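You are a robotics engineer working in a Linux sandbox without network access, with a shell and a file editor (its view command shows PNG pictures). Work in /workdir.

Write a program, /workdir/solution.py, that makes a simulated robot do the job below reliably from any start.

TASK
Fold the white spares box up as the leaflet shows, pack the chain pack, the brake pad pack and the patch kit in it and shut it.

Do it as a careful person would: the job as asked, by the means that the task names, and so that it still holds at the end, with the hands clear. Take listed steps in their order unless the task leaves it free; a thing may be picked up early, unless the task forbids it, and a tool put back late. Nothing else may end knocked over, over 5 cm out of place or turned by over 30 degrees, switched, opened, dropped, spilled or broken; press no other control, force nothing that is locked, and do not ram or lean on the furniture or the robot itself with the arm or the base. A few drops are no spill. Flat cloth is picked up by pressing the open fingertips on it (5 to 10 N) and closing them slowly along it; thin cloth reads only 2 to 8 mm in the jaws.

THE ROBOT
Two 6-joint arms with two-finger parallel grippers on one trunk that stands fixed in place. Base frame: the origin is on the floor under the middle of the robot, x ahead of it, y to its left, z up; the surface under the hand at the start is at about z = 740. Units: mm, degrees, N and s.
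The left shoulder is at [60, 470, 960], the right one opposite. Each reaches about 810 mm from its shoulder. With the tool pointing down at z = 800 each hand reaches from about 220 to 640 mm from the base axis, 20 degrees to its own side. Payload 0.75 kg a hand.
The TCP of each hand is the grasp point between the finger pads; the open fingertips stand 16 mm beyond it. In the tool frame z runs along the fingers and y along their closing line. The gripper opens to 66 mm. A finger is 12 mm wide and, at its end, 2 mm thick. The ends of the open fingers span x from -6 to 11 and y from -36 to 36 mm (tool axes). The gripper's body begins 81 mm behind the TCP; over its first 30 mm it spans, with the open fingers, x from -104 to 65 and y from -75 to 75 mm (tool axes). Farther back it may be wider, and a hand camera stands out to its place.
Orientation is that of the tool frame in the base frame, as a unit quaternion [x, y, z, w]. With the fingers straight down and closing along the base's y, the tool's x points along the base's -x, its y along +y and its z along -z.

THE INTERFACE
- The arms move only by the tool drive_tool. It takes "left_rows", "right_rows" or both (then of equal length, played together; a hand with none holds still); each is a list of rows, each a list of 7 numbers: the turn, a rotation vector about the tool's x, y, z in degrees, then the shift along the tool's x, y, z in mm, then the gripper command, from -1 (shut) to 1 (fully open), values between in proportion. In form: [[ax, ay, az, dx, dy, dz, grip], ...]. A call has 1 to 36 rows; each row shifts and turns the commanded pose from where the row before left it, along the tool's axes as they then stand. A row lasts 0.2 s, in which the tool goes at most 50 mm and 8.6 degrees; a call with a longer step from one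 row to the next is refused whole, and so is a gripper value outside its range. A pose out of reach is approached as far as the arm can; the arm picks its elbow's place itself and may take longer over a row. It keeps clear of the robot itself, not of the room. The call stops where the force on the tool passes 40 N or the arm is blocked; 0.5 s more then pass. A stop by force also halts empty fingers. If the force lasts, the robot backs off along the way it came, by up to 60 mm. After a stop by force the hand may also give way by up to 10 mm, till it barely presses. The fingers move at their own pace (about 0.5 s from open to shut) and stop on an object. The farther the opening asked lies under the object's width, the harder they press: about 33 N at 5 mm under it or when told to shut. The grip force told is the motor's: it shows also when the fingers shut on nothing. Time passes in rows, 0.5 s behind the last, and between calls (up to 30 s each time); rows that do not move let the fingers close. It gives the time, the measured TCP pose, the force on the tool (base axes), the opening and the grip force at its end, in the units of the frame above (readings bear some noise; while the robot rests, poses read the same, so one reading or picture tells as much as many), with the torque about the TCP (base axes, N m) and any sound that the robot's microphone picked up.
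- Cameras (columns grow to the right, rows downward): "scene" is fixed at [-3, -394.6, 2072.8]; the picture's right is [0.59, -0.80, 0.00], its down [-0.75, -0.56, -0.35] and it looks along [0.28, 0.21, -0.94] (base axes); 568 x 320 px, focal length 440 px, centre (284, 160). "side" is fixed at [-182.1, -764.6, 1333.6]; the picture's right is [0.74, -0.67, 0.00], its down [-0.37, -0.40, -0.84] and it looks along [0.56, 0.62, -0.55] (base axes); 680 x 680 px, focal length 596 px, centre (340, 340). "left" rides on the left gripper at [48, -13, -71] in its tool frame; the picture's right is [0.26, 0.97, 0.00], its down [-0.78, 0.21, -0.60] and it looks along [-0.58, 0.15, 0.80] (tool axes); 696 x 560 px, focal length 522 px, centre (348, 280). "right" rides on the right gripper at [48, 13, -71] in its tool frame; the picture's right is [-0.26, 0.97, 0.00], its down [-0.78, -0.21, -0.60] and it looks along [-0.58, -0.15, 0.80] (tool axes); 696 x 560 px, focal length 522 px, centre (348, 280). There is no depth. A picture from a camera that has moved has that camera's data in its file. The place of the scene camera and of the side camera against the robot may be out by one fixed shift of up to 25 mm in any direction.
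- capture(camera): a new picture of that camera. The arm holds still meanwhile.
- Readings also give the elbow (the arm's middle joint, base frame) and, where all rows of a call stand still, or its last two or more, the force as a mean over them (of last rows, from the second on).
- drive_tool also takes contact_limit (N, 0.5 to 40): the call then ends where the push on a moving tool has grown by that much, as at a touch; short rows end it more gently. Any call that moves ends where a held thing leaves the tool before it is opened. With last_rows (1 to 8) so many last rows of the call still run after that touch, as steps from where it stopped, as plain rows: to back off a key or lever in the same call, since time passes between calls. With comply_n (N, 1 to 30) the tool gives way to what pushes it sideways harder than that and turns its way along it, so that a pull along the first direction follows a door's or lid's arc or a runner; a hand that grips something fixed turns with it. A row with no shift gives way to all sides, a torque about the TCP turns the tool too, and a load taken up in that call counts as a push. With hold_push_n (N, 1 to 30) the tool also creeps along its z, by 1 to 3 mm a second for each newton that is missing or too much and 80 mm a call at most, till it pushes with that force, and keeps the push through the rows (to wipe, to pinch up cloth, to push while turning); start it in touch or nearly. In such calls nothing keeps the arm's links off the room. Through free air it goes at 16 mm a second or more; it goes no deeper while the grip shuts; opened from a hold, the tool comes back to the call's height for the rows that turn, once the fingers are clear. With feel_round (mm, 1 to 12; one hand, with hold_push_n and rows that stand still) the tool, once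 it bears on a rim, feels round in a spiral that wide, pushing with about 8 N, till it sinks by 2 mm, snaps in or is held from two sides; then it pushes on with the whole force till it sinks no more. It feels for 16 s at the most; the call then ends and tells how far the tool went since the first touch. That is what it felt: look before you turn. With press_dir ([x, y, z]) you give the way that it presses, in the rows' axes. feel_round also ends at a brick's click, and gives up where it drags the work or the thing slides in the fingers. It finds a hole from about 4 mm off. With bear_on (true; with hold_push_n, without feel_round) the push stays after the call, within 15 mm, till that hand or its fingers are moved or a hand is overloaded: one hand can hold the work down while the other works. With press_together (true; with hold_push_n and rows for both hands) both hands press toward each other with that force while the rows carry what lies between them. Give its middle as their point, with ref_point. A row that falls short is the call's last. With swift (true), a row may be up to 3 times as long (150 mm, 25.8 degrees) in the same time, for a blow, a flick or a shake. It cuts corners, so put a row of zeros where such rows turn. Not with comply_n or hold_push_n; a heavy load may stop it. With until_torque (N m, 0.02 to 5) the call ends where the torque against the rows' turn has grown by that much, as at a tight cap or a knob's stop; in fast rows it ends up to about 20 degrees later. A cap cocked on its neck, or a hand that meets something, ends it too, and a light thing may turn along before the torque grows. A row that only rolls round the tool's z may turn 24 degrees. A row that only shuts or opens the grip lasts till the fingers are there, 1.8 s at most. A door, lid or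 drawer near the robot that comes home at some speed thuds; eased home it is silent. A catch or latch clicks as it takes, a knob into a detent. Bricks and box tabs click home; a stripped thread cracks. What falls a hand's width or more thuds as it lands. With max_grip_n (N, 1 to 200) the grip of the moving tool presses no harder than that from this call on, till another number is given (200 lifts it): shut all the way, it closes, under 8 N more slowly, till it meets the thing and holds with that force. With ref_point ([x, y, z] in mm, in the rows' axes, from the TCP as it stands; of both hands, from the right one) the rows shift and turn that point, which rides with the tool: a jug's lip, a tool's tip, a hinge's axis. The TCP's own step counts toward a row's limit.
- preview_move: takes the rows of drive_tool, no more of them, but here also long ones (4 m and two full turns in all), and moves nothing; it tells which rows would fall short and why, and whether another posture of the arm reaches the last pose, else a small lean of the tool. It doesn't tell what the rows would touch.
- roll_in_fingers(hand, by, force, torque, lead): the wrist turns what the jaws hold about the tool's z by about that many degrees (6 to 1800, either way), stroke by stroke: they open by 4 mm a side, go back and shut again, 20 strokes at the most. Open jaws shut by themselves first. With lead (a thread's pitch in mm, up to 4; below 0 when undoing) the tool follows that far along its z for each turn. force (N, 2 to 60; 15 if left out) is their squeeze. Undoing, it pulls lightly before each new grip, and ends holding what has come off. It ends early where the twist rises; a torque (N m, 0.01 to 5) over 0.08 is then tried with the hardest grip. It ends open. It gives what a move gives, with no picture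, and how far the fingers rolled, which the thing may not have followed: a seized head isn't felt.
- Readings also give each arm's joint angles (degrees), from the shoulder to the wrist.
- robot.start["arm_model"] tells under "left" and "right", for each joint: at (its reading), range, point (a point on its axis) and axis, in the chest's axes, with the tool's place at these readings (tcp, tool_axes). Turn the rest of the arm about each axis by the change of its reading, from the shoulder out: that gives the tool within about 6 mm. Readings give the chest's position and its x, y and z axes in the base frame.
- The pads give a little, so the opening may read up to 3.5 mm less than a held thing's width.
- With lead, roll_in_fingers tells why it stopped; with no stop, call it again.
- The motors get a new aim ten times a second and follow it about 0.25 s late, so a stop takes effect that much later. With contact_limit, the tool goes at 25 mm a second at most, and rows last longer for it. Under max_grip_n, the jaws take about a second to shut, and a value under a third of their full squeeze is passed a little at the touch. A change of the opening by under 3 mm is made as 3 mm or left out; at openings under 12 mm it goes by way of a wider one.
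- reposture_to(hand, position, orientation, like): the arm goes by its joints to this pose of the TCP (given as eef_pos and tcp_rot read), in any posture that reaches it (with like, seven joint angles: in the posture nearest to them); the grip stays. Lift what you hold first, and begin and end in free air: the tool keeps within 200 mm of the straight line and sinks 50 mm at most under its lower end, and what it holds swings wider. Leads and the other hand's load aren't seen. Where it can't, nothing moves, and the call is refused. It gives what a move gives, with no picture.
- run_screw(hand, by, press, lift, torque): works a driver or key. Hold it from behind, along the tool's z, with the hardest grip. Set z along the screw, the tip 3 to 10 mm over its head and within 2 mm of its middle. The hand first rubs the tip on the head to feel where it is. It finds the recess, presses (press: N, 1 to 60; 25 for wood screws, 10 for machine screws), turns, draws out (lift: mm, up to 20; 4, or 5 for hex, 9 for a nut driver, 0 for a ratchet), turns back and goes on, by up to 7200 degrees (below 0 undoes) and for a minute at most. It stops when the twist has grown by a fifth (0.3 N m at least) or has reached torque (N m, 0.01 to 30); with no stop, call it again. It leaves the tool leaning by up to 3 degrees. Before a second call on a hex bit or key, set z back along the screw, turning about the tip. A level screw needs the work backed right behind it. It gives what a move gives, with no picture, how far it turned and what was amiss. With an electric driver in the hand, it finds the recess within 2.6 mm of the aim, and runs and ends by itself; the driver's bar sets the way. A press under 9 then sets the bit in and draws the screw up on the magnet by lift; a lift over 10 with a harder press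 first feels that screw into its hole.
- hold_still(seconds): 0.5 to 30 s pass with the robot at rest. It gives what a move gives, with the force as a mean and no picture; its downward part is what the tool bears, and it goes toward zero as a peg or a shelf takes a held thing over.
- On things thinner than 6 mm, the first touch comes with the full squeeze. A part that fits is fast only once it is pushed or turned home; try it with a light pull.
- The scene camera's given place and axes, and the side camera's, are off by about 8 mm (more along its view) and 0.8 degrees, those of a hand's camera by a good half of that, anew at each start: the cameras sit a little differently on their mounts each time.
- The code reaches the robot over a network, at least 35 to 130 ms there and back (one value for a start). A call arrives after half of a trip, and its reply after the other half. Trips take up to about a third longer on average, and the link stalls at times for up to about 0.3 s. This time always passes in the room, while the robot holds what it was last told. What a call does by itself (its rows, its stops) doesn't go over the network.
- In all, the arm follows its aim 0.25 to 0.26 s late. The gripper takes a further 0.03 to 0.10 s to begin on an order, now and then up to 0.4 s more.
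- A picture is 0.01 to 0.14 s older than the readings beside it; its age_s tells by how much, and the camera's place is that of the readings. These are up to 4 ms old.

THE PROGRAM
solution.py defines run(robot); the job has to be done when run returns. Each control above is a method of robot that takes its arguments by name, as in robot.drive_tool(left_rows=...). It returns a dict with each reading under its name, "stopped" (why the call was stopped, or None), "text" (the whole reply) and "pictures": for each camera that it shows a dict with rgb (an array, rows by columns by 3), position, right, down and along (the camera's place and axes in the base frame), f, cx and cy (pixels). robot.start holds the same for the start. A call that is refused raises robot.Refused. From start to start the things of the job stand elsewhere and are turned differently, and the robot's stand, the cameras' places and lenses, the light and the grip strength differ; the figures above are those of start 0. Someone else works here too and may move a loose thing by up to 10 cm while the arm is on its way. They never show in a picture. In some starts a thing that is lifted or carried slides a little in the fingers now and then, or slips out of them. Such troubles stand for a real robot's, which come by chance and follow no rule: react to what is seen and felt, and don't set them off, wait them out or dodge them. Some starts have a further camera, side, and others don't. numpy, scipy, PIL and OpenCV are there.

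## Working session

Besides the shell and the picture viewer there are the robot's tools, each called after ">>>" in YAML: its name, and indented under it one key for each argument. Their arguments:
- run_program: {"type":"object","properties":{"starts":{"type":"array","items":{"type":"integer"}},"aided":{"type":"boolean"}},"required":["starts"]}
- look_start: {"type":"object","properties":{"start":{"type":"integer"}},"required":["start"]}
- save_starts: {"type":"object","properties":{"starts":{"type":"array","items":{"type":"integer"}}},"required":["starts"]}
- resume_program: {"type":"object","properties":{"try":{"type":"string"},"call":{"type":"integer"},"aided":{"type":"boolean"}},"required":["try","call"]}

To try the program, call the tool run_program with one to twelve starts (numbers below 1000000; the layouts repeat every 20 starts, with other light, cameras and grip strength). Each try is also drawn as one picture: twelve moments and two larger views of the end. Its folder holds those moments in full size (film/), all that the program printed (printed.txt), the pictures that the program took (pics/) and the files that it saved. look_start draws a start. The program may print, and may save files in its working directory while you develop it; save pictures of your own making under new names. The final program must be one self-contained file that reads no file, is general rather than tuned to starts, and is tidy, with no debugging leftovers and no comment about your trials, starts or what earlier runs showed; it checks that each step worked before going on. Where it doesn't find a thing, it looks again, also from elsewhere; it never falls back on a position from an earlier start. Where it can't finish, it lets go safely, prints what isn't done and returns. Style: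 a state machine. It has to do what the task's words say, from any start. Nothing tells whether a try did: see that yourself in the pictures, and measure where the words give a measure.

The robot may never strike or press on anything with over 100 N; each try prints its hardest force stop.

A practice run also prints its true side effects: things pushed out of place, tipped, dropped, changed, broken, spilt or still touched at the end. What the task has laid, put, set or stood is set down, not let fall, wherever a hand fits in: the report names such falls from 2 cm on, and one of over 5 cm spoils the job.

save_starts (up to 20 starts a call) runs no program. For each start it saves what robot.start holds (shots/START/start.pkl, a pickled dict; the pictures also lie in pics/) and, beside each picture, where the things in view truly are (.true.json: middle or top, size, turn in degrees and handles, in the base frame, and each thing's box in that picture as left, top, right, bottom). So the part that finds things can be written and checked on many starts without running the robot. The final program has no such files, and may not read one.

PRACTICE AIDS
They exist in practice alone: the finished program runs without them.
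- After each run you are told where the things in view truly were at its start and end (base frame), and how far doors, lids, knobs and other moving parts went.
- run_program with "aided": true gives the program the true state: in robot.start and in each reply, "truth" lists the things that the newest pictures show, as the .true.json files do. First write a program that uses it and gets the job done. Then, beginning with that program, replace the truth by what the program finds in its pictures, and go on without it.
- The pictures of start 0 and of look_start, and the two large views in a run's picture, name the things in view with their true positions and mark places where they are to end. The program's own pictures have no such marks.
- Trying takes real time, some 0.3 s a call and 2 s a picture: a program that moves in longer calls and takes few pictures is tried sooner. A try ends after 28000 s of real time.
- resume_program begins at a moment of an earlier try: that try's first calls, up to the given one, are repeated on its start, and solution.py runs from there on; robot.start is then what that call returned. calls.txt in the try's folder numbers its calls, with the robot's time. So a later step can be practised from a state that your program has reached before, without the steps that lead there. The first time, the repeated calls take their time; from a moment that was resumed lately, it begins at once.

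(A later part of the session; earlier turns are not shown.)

>>> run_program:
  starts: [0,3]
  aided: true

```text
start 0: the program ran to its end; ended at 101 s after 57 calls; force stops 1, the hardest at 52 N; side effects: none; picture: runs/025_start0/film.png
truly, at the start (base frame, mm): white spares box middle [374.0, -262.0, 741.0], turned -176.0 degrees; chain pack middle [496.0, 101.0, 759.0], turned -104.0 degrees; white spares box inside top [374.0, -264.0, 743.0], turned -176.0 degrees; brake pad pack middle [411.0, 125.0, 758.0], turned -108.0 degrees; patch kit middle [329.0, 148.0, 758.0], turned -111.0 degrees; spares board middle [411.0, 125.0, 744.0], turned -106.0 degrees; white spares box front wall middle [367.0, -154.0, 741.0], turned to -0.0 degrees (shut 90.0, open 0.0); white spares box left side middle [497.0, -254.0, 741.0], turned to 0.0 degrees (shut 90.0, open 0.0); white spares box back wall middle [381.0, -370.0, 741.0], turned to -0.0 degrees (shut 90.0, open 0.0); white spares box right side middle [251.0, -271.0, 741.0], turned to 0.0 degrees (shut 90.0, open 0.0); white spares box wall top middle [365.0, -124.0, 741.0], turned to -0.0 degrees (shut 90.0, open 0.0); white spares box inner wall middle [363.0, -95.0, 741.0], turned to -0.0 degrees (shut 90.0, open 0.0); white spares box left front ear middle [489.0, -146.0, 741.0], turned to -0.0 degrees (shut 90.0, open 0.0); white spares box left back ear middle [504.0, -361.0, 741.0], turned to 0.0 degrees (shut 90.0, open 0.0); white spares box right front ear middle [244.0, -163.0, 741.0], turned to -0.0 degrees (shut 90.0, open 0.0); white spares box right back ear middle [259.0, -378.0, 741.0], turned to 0.0 degrees (shut 90.0, open 0.0)
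truly, at the end (base frame, mm): white spares box middle [357.0, -266.0, 742.0], turned -176.0 degrees; chain pack middle [496.0, 101.0, 759.0], turned -104.0 degrees; white spares box inside top [357.0, -267.0, 743.0], turned -176.0 degrees; brake pad pack middle [411.0, 125.0, 758.0], turned -108.0 degrees; patch kit middle [329.0, 148.0, 758.0], turned -111.0 degrees; white spares box inner wall middle [347.0, -99.0, 744.0], turned to 5.2 degrees (shut 90.0, open 0.0); white spares box wall top middle [349.0, -128.0, 742.0], turned to -0.1 degrees (shut 90.0, open 0.0); white spares box front wall middle [350.0, -158.0, 742.0], turned to -0.0 degrees (shut 90.0, open 0.0); white spares box left front ear middle [473.0, -151.0, 742.0], turned to 0.1 degrees (shut 90.0, open 0.0); white spares box right front ear middle [228.0, -166.0, 742.0], turned to 0.1 degrees (shut 90.0, open 0.0); white spares box left side middle [480.0, -258.0, 742.0], turned to 0.0 degrees (shut 90.0, open 0.0); spares board middle [411.0, 125.0, 744.0], turned -106.0 degrees; white spares box right side middle [234.0, -273.0, 742.0], turned to 0.0 degrees (shut 90.0, open 0.0); white spares box back wall middle [364.0, -374.0, 741.0], turned to 0.0 degrees (shut 90.0, open 0.0); white spares box left back ear middle [487.0, -365.0, 742.0], turned to 0.1 degrees (shut 90.0, open 0.0); white spares box right back ear middle [241.0, -381.0, 742.0], turned to 0.2 degrees (shut 90.0, open 0.0)
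truly, parts that move: white spares box front wall turns from 90 (shut) to 0 (open) degrees: -0 at the start, -0.1 to 0.1 on the way, -0 at the end; white spares box left side turns from 90 (shut) to 0 (open) degrees: 0 at the start, 0 to 0 on the way, 0 at the end; white spares box back wall turns from 90 (shut) to 0 (open) degrees: -0 at the start, -0 to -0 on the way, 0 at the end; white spares box right side turns from 90 (shut) to 0 (open) degrees: 0 at the start, 0 to 0 on the way, 0 at the end; white spares box wall top turns from 90 (shut) to 0 (open) degrees: -0 at the start, -0.1 to 5 on the way, -0.1 at the end; white spares box inner wall turns from 90 (shut) to 0 (open) degrees: -0 at the start, -0 to 24 on the way, 5.2 at the end; white spares box left front ear turns from 90 (shut) to 0 (open) degrees: -0 at the start, -0 to 0.1 on the way, 0.1 at the end; white spares box left back ear turns from 90 (shut) to 0 (open) degrees: 0 at the start, 0 to 0.1 on the way, 0.1 at the end
cal [ 0.2  0.2 -0.4 -0.9 -0.2  0.8] [np.float64(4.1), np.float64(-1.5), np.float64(-0.4)]
far side [42,-1,0] 75/0.99 e0.7 A-5.0,3.6 B60.0,-0.2 A3.7,2.4 B53.6,-0.1 -0/g50/N16/F18 -0/g9/N4/F27 -> 0.0
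far wing stopped in row 2 (right hand): the force on the tool passed its limit at 52 N (the reading
flap [44,-1,0] NOFIT e-1.0 A-5.3,3.7 B60.1,-0.1 A5.2,2.4 B47.4,-0.1 0/g42/N14/F19 9/g42/N14/F16 12/g42/N14/F15 15/g42/N13/F15 18/g42/N14/F16 21/g42/N14/F16 24/g42/N13/F16 28/g42/N16/F18 -> 8.5
inner [41,1,0] 67/1.00 e-1.1 A-6.6,2.9 B58.4,-1.1 A4.6,1.9 B53.1,-0.4 0/g49/N16/F17 8/g48/N17/F15 11/g48/N16/F16 12/g48/N16/F17 14/g48/N16/F18 16/g48/N17/F18 20/g48/N16/F18 24/g48/N17/F16 -> 5.2
near side unreachable
near wing unreachable

start 3: the program ran to its end; ended at 108 s after 64 calls; force stops 0; side effects: none; picture: runs/025_start3/film.png
truly, at the start (base frame, mm): white spares box middle [412.0, -222.0, 741.0], turned 174.0 degrees; chain pack middle [454.0, 134.0, 759.0], turned -82.0 degrees; white spares box inside top [411.0, -224.0, 743.0], turned 174.0 degrees; brake pad pack middle [366.0, 124.0, 758.0], turned -86.0 degrees; patch kit middle [282.0, 115.0, 758.0], turned -89.0 degrees; spares board middle [366.0, 124.0, 744.0], turned -84.0 degrees; white spares box inner wall middle [430.0, -55.0, 741.0], turned to -0.0 degrees (shut 90.0, open 0.0); white spares box wall top middle [426.0, -85.0, 741.0], turned to -0.0 degrees (shut 90.0, open 0.0); white spares box right front ear middle [301.0, -102.0, 741.0], turned to -0.0 degrees (shut 90.0, open 0.0); white spares box front wall middle [423.0, -114.0, 741.0], turned to -0.0 degrees (shut 90.0, open 0.0); white spares box right side middle [289.0, -209.0, 741.0], turned to 0.0 degrees (shut 90.0, open 0.0); white spares box back wall middle [400.0, -330.0, 741.0], turned to -0.0 degrees (shut 90.0, open 0.0); white spares box right back ear middle [278.0, -316.0, 741.0],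 turned to 0.0 degrees (shut 90.0, open 0.0); white spares box left side middle [534.0, -235.0, 741.0], turned to 0.0 degrees (shut 90.0, open 0.0); white spares box left front ear middle [545.0, -128.0, 741.0], turned to -0.0 degrees (shut 90.0, open 0.0); white spares box left back ear middle [522.0, -342.0, 741.0], turned to 0.0 degrees (shut 90.0, open 0.0)
truly, at the end (base frame, mm): white spares box middle [397.0, -229.0, 742.0], turned 172.0 degrees; chain pack middle [454.0, 134.0, 759.0], turned -82.0 degrees; white spares box inside top [397.0, -230.0, 743.0], turned 172.0 degrees; brake pad pack middle [366.0, 124.0, 758.0], turned -86.0 degrees; patch kit middle [282.0, 115.0, 758.0], turned -89.0 degrees; white spares box right side middle [275.0, -211.0, 745.0], turned to 8.0 degrees (shut 90.0, open 0.0); white spares box right front ear middle [291.0, -105.0, 745.0], turned to 0.2 degrees (shut 90.0, open 0.0); white spares box right back ear middle [260.0, -318.0, 745.0], turned to 0.1 degrees (shut 90.0, open 0.0); white spares box front wall middle [412.0, -121.0, 742.0], turned to 0.0 degrees (shut 90.0, open 0.0); white spares box back wall middle [382.0, -336.0, 741.0], turned to -0.0 degrees (shut 90.0, open 0.0); white spares box wall top middle [416.0, -92.0, 742.0], turned to -0.0 degrees (shut 90.0, open 0.0); white spares box inner wall middle [421.0, -63.0, 744.0], turned to 4.9 degrees (shut 90.0, open 0.0); white spares box right lid wing middle [255.0, -425.0, 742.0], turned to 0.0 degrees (shut 90.0, open 0.0); spares board middle [366.0, 124.0, 744.0], turned -84.0 degrees; white spares box left side middle [519.0, -246.0, 742.0], turned to 0.0 degrees (shut 90.0, open 0.0); white spares box lid middle [367.0, -438.0, 741.0], turned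 to 0.0 degrees (shut 90.0, open 0.0)
truly, parts that move: white spares box inner wall turns from 90 (shut) to 0 (open) degrees: -0 at the start, -0 to 22.9 on the way, 4.9 at the end; white spares box wall top turns from 90 (shut) to 0 (open) degrees: -0 at the start, -0.2 to 5.5 on the way, -0 at the end; white spares box right front ear turns from 90 (shut) to 0 (open) degrees: -0 at the start, -0 to 0.2 on the way, 0.2 at the end; white spares box front wall turns from 90 (shut) to 0 (open) degrees: -0 at the start, -0.1 to 0.1 on the way, 0 at the end; white spares box right side turns from 90 (shut) to 0 (open) degrees: 0 at the start, 0 to 29.2 on the way, 8 at the end; white spares box back wall turns from 90 (shut) to 0 (open) degrees: -0 at the start, -0 to -0 on the way, -0 at the end; white spares box right back ear turns from 90 (shut) to 0 (open) degrees: 0 at the start, 0 to 0.1 on the way, 0.1 at the end; white spares box left side turns from 90 (shut) to 0 (open) degrees: 0 at the start, 0 to 7.4 on the way, 0 at the end
cal [-0.3  0.3 -0.5  0.5  1.1  4.2] [np.float64(0.1), np.float64(0.3), np.float64(-0.0)]
far side [39,-1,0] 71/0.99 e-1.6 A-4.8,3.4 B60.1,-0.1 A4.0,1.9 B54.2,-0.5 0/g50/N15/F20 7/g46/N14/F17 -0/g6/N2/F22 -> 0.0
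far wing [88,-1,-10] NOFIT e-0.9 A-6.6,4.9 B57.1,0.5 A2.8,2.5 B41.6,0.1 -0/g39/N6/F21 -> 0.0
flap [43,-1,0] NOFIT e-0.6 A-6.9,4.0 B58.0,-0.5 A8.6,1.7 B48.4,-0.7 0/g40/N15/F15 -> 0.1
inner [36,1,0] 62/0.93 e0.2 A-5.3,5.2 B59.2,1.3 A3.0,3.4 B52.3,1.0 0/g49/N14/F20 8/g49/N15/F18 11/g49/N14/F19 13/g49/N14/F18 15/g49/N15/F20 17/g49/N14/F19 20/g49/N14/F19 23/g49/N14/F18 -> 4.9
near side [35,1,0] 84/0.92 e1.3 A-5.2,4.3 B59.7,0.1 A10.7,2.9 B57.0,0.3 -0/g46/N16/F26 9/g46/N16/F25 13/g46/N15/F26 16/g46/N16/F28 19/g46/N16/F28 22/g46/N15/F30 25/g46/N16/F29 29/g46/N16/F30 -> 8.0
near wing unreachable
```

```bash
cd /workdir; ls; ls dev; ls runs | tail -5; wc -l dev/*.py
```

```text
__pycache__
dev
pics
runs
shots
solution.py
start0
tmp
a_geom.py
b_vision.py
base0.py
build.sh
c_motion.py
d_sight.py
dbg.py
e1.py
e2.py
e3.py
e4.py
e5.py
e6.py
e7.py
e_hinge.py
fitblank.py
fitfinger.py
kin.py
lib1.py
mont.py
p_arm.py
p_look.py
p_look2.py
t_err.py
t_err2.py
t_err3.py
t_kp.py
t_kp2.py
t_kp3.py
t_lag.py
t_lag2.py
t_start.py
util.py
x1.py
x2.py
x3.py
023_start0
024_start0
024_start3
025_start0
025_start3
  216 dev/a_geom.py
  292 dev/b_vision.py
   36 dev/base0.py
  209 dev/c_motion.py
   98 dev/d_sight.py
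   45 dev/dbg.py
   20 dev/e1.py
   22 dev/e2.py
   23 dev/e3.py
   19 dev/e4.py
   23 dev/e5.py
   27 dev/e6.py
   22 dev/e7.py
   24 dev/e_hinge.py
   79 dev/fitblank.py
   53 dev/fitfinger.py
   32 dev/kin.py
   79 dev/lib1.py
   13 dev/mont.py
   25 dev/p_arm.py
   21 dev/p_look.py
   29 dev/p_look2.py
   14 dev/t_err.py
   30 dev/t_err2.py
   23 dev/t_err3.py
   17 dev/t_kp.py
    7 dev/t_kp2.py
   16 dev/t_kp3.py
   21 dev/t_lag.py
   13 dev/t_lag2.py
   13 dev/t_start.py
   17 dev/util.py
   38 dev/x1.py
   19 dev/x2.py
   33 dev/x3.py
 1668 total
```

```bash
cd /workdir/dev; cat a_geom.py c_motion.py
```

```text
"""Folds a roll-end mailer box from its flat blank, packs three spares in it and shuts it."""
import copy

import cv2
import numpy as np
from scipy.ndimage import map_coordinates
from scipy.spatial.transform import Rotation


# ---------------------------------------------------------------- geometry

def vec(*values):
    return np.array(values, float)


EX, EY, EZ = np.eye(3)
BENCH = 740.0


def unit(v):
    v = np.asarray(v, float)
    return v / np.maximum(np.linalg.norm(v, axis=-1, keepdims=True), 1e-9)


def cos(degrees):
    return np.cos(np.radians(degrees))


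def sin(degrees):
    return np.sin(np.radians(degrees))


def wrap(degrees):
    return (degrees + 180) % 360 - 180


def rot(axis, degrees):
    x, y, z = axis
    k = np.array([[0, -z, y], [z, 0, -x], [-y, x, 0]])
    return np.eye(3) + sin(degrees) * k + (1 - cos(degrees)) * k @ k


def from_rotvec(v):
    return rot(unit(v), np.linalg.norm(v))


def to_rotvec(R):
    return Rotation.from_matrix(R).as_rotvec(degrees=True)


def frame(z, y):
    """The tool's axes for fingers that point along z and close along y."""
    z = unit(z)
    y = unit(np.asarray(y, float) - z * np.dot(y, z))
    return np.column_stack([np.cross(y, z), y, z])


DOWN = frame(-EZ, EY)


# ---------------------------------------------------------------- the arms

HANDS = ("left", "right")
MIRROR = {"left": -1, "right": 1}
SHOULDER = {"left": vec(60, 470, 960), "right": vec(60, -470, 960)}
UPPER_ARM, FOREARM, HAND = vec(59.55, 0, 300), 300.0, 199.75
FLANGE_TO_TOOL = np.array([[0, 0, 1], [0, 1, 0], [-1, 0, 0]], float)
JOINT_MIN, JOINT_MAX = vec(-175, -104, 2, -175, -105, -175), vec(175, 70, 178, 175, 126, 175)
TIP = vec(2.5, 0, 16.6)
FULL_GAP = 66.0


def chain(hand, q):
    """The tool's pose, and a point and the axis of each joint."""
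    s = MIRROR[hand]
    waist = rot(EZ, s * q[0])
    upper = waist @ rot(EY, q[1])
    fore = upper @ rot(EY, q[2] - 90)
    rolled = fore @ rot(EX, s * q[3])
    bent = rolled @ rot(EY, q[4])
    elbow = SHOULDER[hand] + upper @ UPPER_ARM
    wrist = elbow + fore[:, 0] * FOREARM
    points = np.array([SHOULDER[hand], SHOULDER[hand], elbow, wrist, wrist, wrist])
    axes = np.array([s * EZ, waist[:, 1], waist[:, 1], s * fore[:, 0], rolled[:, 1], s * bent[:, 0]])
    return wrist + bent[:, 0] * HAND, bent @ rot(EX, s * q[5]) @ FLANGE_TO_TOOL, points, axes


def joints_for(hand, p, R, near=None):
    """The joint angles for a tool pose, with the wrist turned like `near` if given; None out of reach."""
    s = MIRROR[hand]
    flange = R @ FLANGE_TO_TOOL.T
    d = p - flange[:, 0] * HAND - SHOULDER[hand]
    out, reach, upper = np.hypot(d[0], d[1]), np.linalg.norm(d), np.linalg.norm(UPPER_ARM)
    c = (upper ** 2 + reach ** 2 - FOREARM ** 2) / (2 * upper * reach)
    if abs(c) > 1:
        return None
    rise = np.arctan2(d[2], out) + np.arccos(c)
    waist = np.degrees(np.arctan2(d[1], d[0]))
    shoulder = np.degrees(np.arctan2(UPPER_ARM[2], UPPER_ARM[0]) - rise)
    pitch = -np.degrees(np.arctan2(d[2] - upper * np.sin(rise), out - upper * np.cos(rise)))
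    M = (rot(EZ, waist) @ rot(EY, pitch)).T @ flange
    roll, bend, spin = np.degrees([np.arctan2(M[1, 0], -M[2, 0]), np.arccos(np.clip(M[0, 0], -1, 1)),
                                   np.arctan2(M[0, 1], M[0, 2])])
    arm = (s * waist, shoulder, pitch + 90 - shoulder)
    postures = (vec(*arm, s * roll, bend, s * spin), vec(*arm, wrap(s * roll + 180), -bend, wrap(s * spin + 180)))
    q = postures[0] if near is None else min(postures, key=lambda c: abs(wrap(c[3] - near[3])))
    return q if (q >= JOINT_MIN).all() and (q <= JOINT_MAX).all() else None


def jacobian(hand, q):
    """The TCP's shift (mm) and the tool's turn (degrees) for a degree of each joint."""
    p, _, points, axes = chain(hand, q)
    return np.vstack([np.radians(np.cross(axes, p - points)).T, axes.T])


def cuboid(xs, ys, zs):
    return np.array([(x, y, z) for x in xs for y in ys for z in zs], float)


def gripper_parts(hand, gap):
    """Convex parts of a gripper as corner points in its tool frame."""
    tip = cuboid((-2.3, 7.4), (0, 1.6), (16.6,))
    waist = cuboid((-20, 18), (4.7, 22.5), (-32,))
    heel = cuboid((-25, 28), (6, 28), (-42, -73))
    parts = [(np.vstack(ends) + (0, gap / 2, 0)) * (1, side, 1)
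             for side in (-1, 1) for ends in ((tip, waist), (waist, heel))]
    return parts + [cuboid((-26, 22), (-77, 77), (-73, -101)),
                    cuboid((22, 65), MIRROR[hand] * vec(1, 25), (-66, -92)),
                    cuboid((-105, -30), (-25, 25), (-88, -132)),
                    cuboid((-32, 28), (-28, 28), (-101, -225))]


def arm_parts(hand, q):
    """Convex parts of an arm behind its gripper, in the base frame."""
    _, _, points, _ = chain(hand, q)
    ball = np.vstack([np.eye(3), -np.eye(3), cuboid(*[(-0.6, 0.6)] * 3)])
    foot = SHOULDER[hand] - 120 * EZ
    links = ((foot, points[1], 95), (points[1], points[2], 75), (points[2], points[3], 52))
    return [np.vstack([a + radius * ball, b + radius * ball]) for a, b, radius in links]


# ---------------------------------------------------------------- the box
# Box frame: origin under the middle of the base, u across, v toward the rolled front wall, w up.

CARD = 3.0
HALF_U, HALF_V, WALL = 96.5, 81.5, 53.3
EAR_V, LID_U, LID_LENGTH = 78.2, 92.5, 153.5


def symmetric(half):
    return half + [(-u, v) for u, v in reversed(half)]


def make_panels():
    """name: (parent, a point on its crease, the crease's axis, outline in the flat blank)."""
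    panels = {
        "base": (None, (0, 0), EX, symmetric([(96.5, -81.5), (96.5, 81.5)])),
        "front": ("base", (0, 81.5), EX, symmetric([(97.8, 81.5), (97.8, 134.8)])),
        "rim": ("front", (0, 134.8), EX, symmetric([(94.3, 134.8), (94.3, 141.4)])),
        "inner": ("rim", (0, 141.4), EX, symmetric([(94.2, 141.4), (91.4, 193.5), (71, 193.5), (68, 196.4),
                                                    (38, 196.4), (35, 193.5)])),
        "back": ("base", (0, -81.5), -EX, symmetric([(96.5, -134.5), (96.5, -81.5)])),
        "lid": ("back", (0, -134.5), -EX, symmetric([(92.5, -288), (92.5, -134.5)])),
        "flap": ("lid", (0, -288), -EX, symmetric([(76, -334), (88.2, -288)]))}
    wing = [(92.5, -282.3), (137.7, -264.8), (137.7, -191), (125.5, -168), (114.4, -153), (101.4, -143), (92.5, -140)]
    side = [(96.5, -78.2), (150, -78.2), (150, 78.2), (96.5, 78.2)]
    ear = [(99, 78.2), (148.3, 78.2), (148.3, 118.8), (138.2, 139), (99, 139)]
    for name, s in (("far", 1), ("near", -1)):
        def mirrored(outline, t=1):
            return [(s * u, t * v) for u, v in outline][::s * t]
        panels[name + " side"] = ("base", (s * 96.5, 0), -s * EY, mirrored(side))
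        panels[name + " front ear"] = (name + " side", (s * 124, 78.2), EX, mirrored(ear))
        panels[name + " back ear"] = (name + " side", (s * 124, -78.2), -EX, mirrored(ear, -1))
        panels[name + " wing"] = ("lid", (s * 92.5, -211), -s * EY, mirrored(wing))
    return {name: (parent, vec(*point, CARD / 2), axis, np.array(outline, float))
            for name, (parent, point, axis, outline) in panels.items()}


PANELS = make_panels()
CREASES = [name for name in PANELS if name != "base"]
SLOTS = [np.array([(s * 53.3 + du, v) for du, v in ((-18.2, 73.3), (-18.2, 77.6), (18.2, 77.6), (18.2, 73.3))])
         for s in (-1, 1)]


class Box:
    """The box's pose and the angle of each crease."""
    POSE = ["x", "y", "z", "roll", "pitch", "yaw"]

    def __init__(self, **values):
        self.values = {**dict.fromkeys(self.POSE + CREASES, 0.0), "z": BENCH, **values}
        v = self.values
        self.origin = vec(v["x"], v["y"], v["z"])
        self.R = from_rotvec((v["roll"], v["pitch"], 0)) @ rot(EZ, v["yaw"])
        self.u, self.v = self.R[:, 0], self.R[:, 1]
        self.placed = {"base": (self.R, self.origin)}
        for name in CREASES:
            parent, point, axis, _ = PANELS[name]
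            R, t = self.placed[parent]
            turn = rot(axis, v[name])
            self.placed[name] = (R @ turn, R @ (point - turn @ point) + t)

    def __getitem__(self, name):
        return self.values[name]

    def but(self, changes):
        return Box(**{**self.values, **changes})

    def at(self, u, v, w=0.0, panel="base"):
        """Where a point of the flat blank is now."""
        R, t = self.placed[panel]
        return R @ vec(u, v, w) + t

    def crease(self, name):
        parent, point, axis, _ = PANELS[name]
        R, t = self.placed[parent]
        return R @ point + t, R @ axis


# ---------------------------------------------------------------- moving the arms

STIFFNESS = vec(1.6, 4.6, 3.9, 0.8, 1.1, 0.75)              # N m for a degree of each joint
LAG_BAND = vec(0.3, 0.63, 0.47, 0.18, 0.16, 0.3)            # degrees by which friction holds a joint back
STAND_X, STAND_TOP = 176.0, 848.0                           # the robot's own stand, with a margin
NO_PUSH = np.zeros(3)
GRIPPER_BODY = {hand: np.vstack(gripper_parts(hand, 0)[4:]) for hand in HANDS}


class Setback(Exception):
    """A step went wrong in a way that a new look and a new try may mend."""


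class Pose:
    """A gripper pose, given by the place of one fingertip (finger -1 or 1) or of the point between them (0).

    `push` is the force that this point is to exert, `grip` the opening asked for where it isn't `gap`,
    and `pace` the millimetres of a row on the way here.
    """

    def __init__(self, tip, R, gap, finger=0, push=NO_PUSH, grip=None, pace=25.0):
        lever = R @ (TIP + EY * finger * gap / 2)
        self.tcp, self.R, self.gap, self.pace = tip - lever, R, gap, pace
        self.wrench = np.r_[push, np.cross(lever, push)]
        self.grip = gap if grip is None else grip
        self.sudden = grip is not None

    def tip(self, finger=0):
        return self.tcp + self.R @ (TIP + EY * finger * self.gap / 2)

    def shifted(self, shift, pace=25.0):
        return Pose(self.tip() + shift, self.R, self.gap, grip=self.grip if self.sudden else None, pace=pace)

    def rows_from(self, start):
        turn = np.linalg.norm(to_rotvec(start.R.T @ self.R))
        return max(1, int(np.ceil(max(np.linalg.norm(self.tcp - start.tcp) / self.pace, turn / min(self.pace / 2, 6.5),
                                      np.linalg.norm((self.wrench - start.wrench)[:3]) / 6) - 1e-6)))

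    def steps_from(self, start, count):
        turn = to_rotvec(start.R.T @ self.R)
        for t in np.arange(1, count + 1) / count:
            yield (start.tcp + (self.tcp - start.tcp) * t, start.R @ from_rotvec(turn * t),
                   start.wrench + (self.wrench - start.wrench) * t,
                   self.grip if self.sudden or start.sudden else start.grip + (self.grip - start.grip) * t)


def sag(hand, q):
    """The degrees by which each joint has to be asked for more, for the arm's own weight."""
    p, R, points, axes = chain(hand, q)
    weights = ((points[2], 4.9, 2), (points[3], 3.7, 3), (p - 115 * R[:, 2], 4.9, 6))
    return sum(w * (np.cross(at - points, EZ) * axes).sum(1) * (np.arange(6) < joints)
               for at, w, joints in weights) / 1000 / STIFFNESS


class Arm:
    """One arm: what it reads, where it truly is and what it has been told."""

    def __init__(self, hand, readings):
        self.hand = hand
        self.offset = np.zeros(6)
        self.read(readings)
        self.restart(self.read_pose)

    def read(self, readings):
        hand = self.hand
        self.read_pose = vec(*readings[hand + "_eef_pos"]), Rotation.from_quat(readings[hand + "_tcp_rot"]).as_matrix()
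        self.read_q = np.delete(vec(*readings[hand + "_joint angles"]), 2)
        self.gap, self.squeeze = readings[hand + "_finger_gap"], readings[hand + "_grip_force"]
        self.force = vec(*readings[hand + "_wrist_force"])

    def restart(self, told):
        self.told = told
        self.aim, self.lag, self.bias = self.pose(), np.zeros(6), np.zeros(6)

    @property
    def q(self):
        return self.read_q + self.offset

    def pose(self):
        p, R = chain(self.hand, self.q)[:2]
        return Pose(p + R @ TIP, R, self.gap)

    def recalibrate(self, offset):
        """Takes new joint offsets; the pose last aimed at moves with them, since the arm doesn't."""
        (p0, R0), (p1, R1) = (chain(self.hand, self.read_q + o)[:2] for o in (self.offset, offset))
        self.aim.tcp, self.aim.R = self.aim.tcp + p1 - p0, R1 @ R0.T @ self.aim.R
        self.offset = offset.copy()

    def follow(self, poses, q=None):
        """The joint angles along these poses, or None where the arm can't go through them."""
        path = []
        for start, end in zip(poses[:1] + poses, poses):
            count = 1 + int(np.linalg.norm(to_rotvec(start.R.T @ end.R)) / 6)
            for tcp, R, _, _ in end.steps_from(start, count):
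                q = joints_for(self.hand, tcp, R, q)
                if q is None or (path and abs(q - path[-1]).max() > 45):
                    return None
                parts = GRIPPER_BODY[self.hand] @ R.T + tcp
                if parts[:, 2].min() < BENCH + 4 or ((parts[:, 0] < STAND_X) & (parts[:, 2] < STAND_TOP)).any():
                    return None
                path.append(q)

    def strain(self, poses):
        """How awkward these poses are: the wrist's travel, its nearness to its limits and the arm's stretch."""
        path = self.follow(poses)
        if path is None:
            return np.inf
        return (abs(np.diff(path[:, 3:], axis=0)).sum() / 3 + 8 * max(0, 15 - abs(path[:, 4]).min())
                + 3 * max(0, abs(path[:, [3, 5]]).max() - 150) + 3 * max(0, 45 - path[:, 2].min()))

    def rows(self, steps, touching):
        """Rows of drive_tool for these steps, allowing for the joints' offsets, friction and give."""
        q, lag, (p, R), rows = self.q, self.lag, self.told, []
        moved = np.zeros(6)
        for tcp, axes, wrench, grip in steps:
            goal = joints_for(self.hand, tcp, axes, q)
            if goal is None:
                raise Setback("a pose is out of reach")
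            change = goal - q
            moved = np.where(change * moved > 0, moved, 0) + change
            lag = np.zeros(6) if touching else np.clip(lag + 4 * change, -LAG_BAND, LAG_BAND)
            give = jacobian(self.hand, goal).T @ (wrench * np.repeat((np.degrees(1), 1), 3)) / 1000 / STIFFNESS
            q = goal
            told_q = goal - self.offset + sag(self.hand, goal) + self.bias + lag + give
            to_p, to_R = chain(self.hand, told_q)[:2]
            turn, shift = to_rotvec(R.T @ to_R), R.T @ (to_p - p)
            turn, shift = (a * min(1, most / max(np.linalg.norm(a), 1e-9)) for a, most in ((turn, 8.5), (shift, 49)))
            rows.append([float(a) for a in (*turn, *shift, np.clip(2 * grip / FULL_GAP - 1, -1, 1))])
            p, R = p + R @ shift, R @ from_rotvec(turn)
        return rows, ((p, R), told_q, lag, moved)

    def settle(self, plan, touching):
        """Notes what was told, and learns from where the arm came to rest in free air."""
        self.told, told_q, self.lag, moved = plan
        if not touching:
            lag = told_q - self.read_q - sag(self.hand, self.q) - self.bias
            surprise = np.where(abs(moved) > 1.0, 0.4 * (lag - self.lag), lag - lag.clip(-LAG_BAND, LAG_BAND))
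            bias = np.clip(self.bias + surprise, -1.5, 1.5)
            self.lag, self.bias = np.clip(lag + self.bias - bias, -LAG_BAND, LAG_BAND), bias


class Body:
    """Both arms, and the calls that move them."""

    def __init__(self, robot):
        self.robot = robot
        self.arms = {hand: Arm(hand, robot.start) for hand in HANDS}
        self.heard = ""

    def note(self, reply):
        for arm in self.arms.values():
            arm.read(reply)
        self.heard += " ".join(line for line in reply["text"].split("\n") if "sound" in line)

    def anchor(self, hand):
        """Tells an arm in free air to go where it is, so that its command is known."""
        arm = self.arms[hand]
        p, R = chain(hand, arm.read_q + sag(hand, arm.q))[:2]
        self.note(self.robot.reposture_to(hand=hand, position=p.tolist(), like=np.insert(arm.read_q, 2, 0).tolist(),
                                          orientation=Rotation.from_matrix(R).as_quat().tolist()))
        arm.restart((p, R))

    def play(self, steps, aims, touching, options):
        plans = {hand: self.arms[hand].rows(steps[hand], touching) for hand in steps}
        for first in range(0, len(next(iter(steps.values()))), 36):
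            reply = self.robot.drive_tool(**{hand + "_rows": plan[0][first:first + 36] for hand, plan in plans.items()},
                                          **options)
            self.note(reply)
            if reply["stopped"] or "out of reach" in reply["text"]:
                for hand in steps:
                    self.arms[hand].restart(self.arms[hand].read_pose)
                raise Setback(reply["stopped"] or "a pose is out of reach")
        for hand, (_, plan) in plans.items():
            self.arms[hand].settle(plan, touching)
            self.arms[hand].aim = copy.copy(aims[hand])

    def together(self, paths, touching=False, **options):
        """Moves the hands straight from pose to pose, in step."""
        steps, aims = {hand: [] for hand in paths}, {hand: self.arms[hand].aim for hand in paths}
        for poses in zip(*paths.values()):
            count = max(pose.rows_from(aims[hand]) for hand, pose in zip(paths, poses))
            for hand, pose in zip(paths, poses):
                steps[hand] += pose.steps_from(aims[hand], count)
                aims[hand] = pose
        self.play(steps, aims, touching, options)

    def move(self, hand, *poses, **options):
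        self.together({hand: poses}, **options)

    def work(self, hand, *poses, **options):
        """Moves in touch with something."""
        self.together({hand: poses}, touching=True, **options)

    def travel(self, hand, pose, height):
        """Goes to a pose by way of a height, turning the joints evenly in between."""
        arm = self.arms[hand]
        start, end = (p.shifted(EZ * max(0, height - p.tip()[2]), 35) for p in (arm.aim, pose))
        q0, q1 = arm.follow([start], arm.q), arm.follow([end])
        if q0 is None or q1 is None:
            raise Setback("a pose is out of reach")
        way = [arm.aim, start]
        for t in np.linspace(0, 1, 2 + int(abs(q1 - q0).max() / 5))[1:]:
            p, R = chain(hand, (q0 + (q1 - q0) * t)[0])[:2]
            tip = p + R @ TIP
            way.append(Pose(np.r_[tip[:2], max(tip[2], height)], R, pose.gap, grip=pose.grip, pace=40))
        self.move(hand, *way[1:], pose)
```

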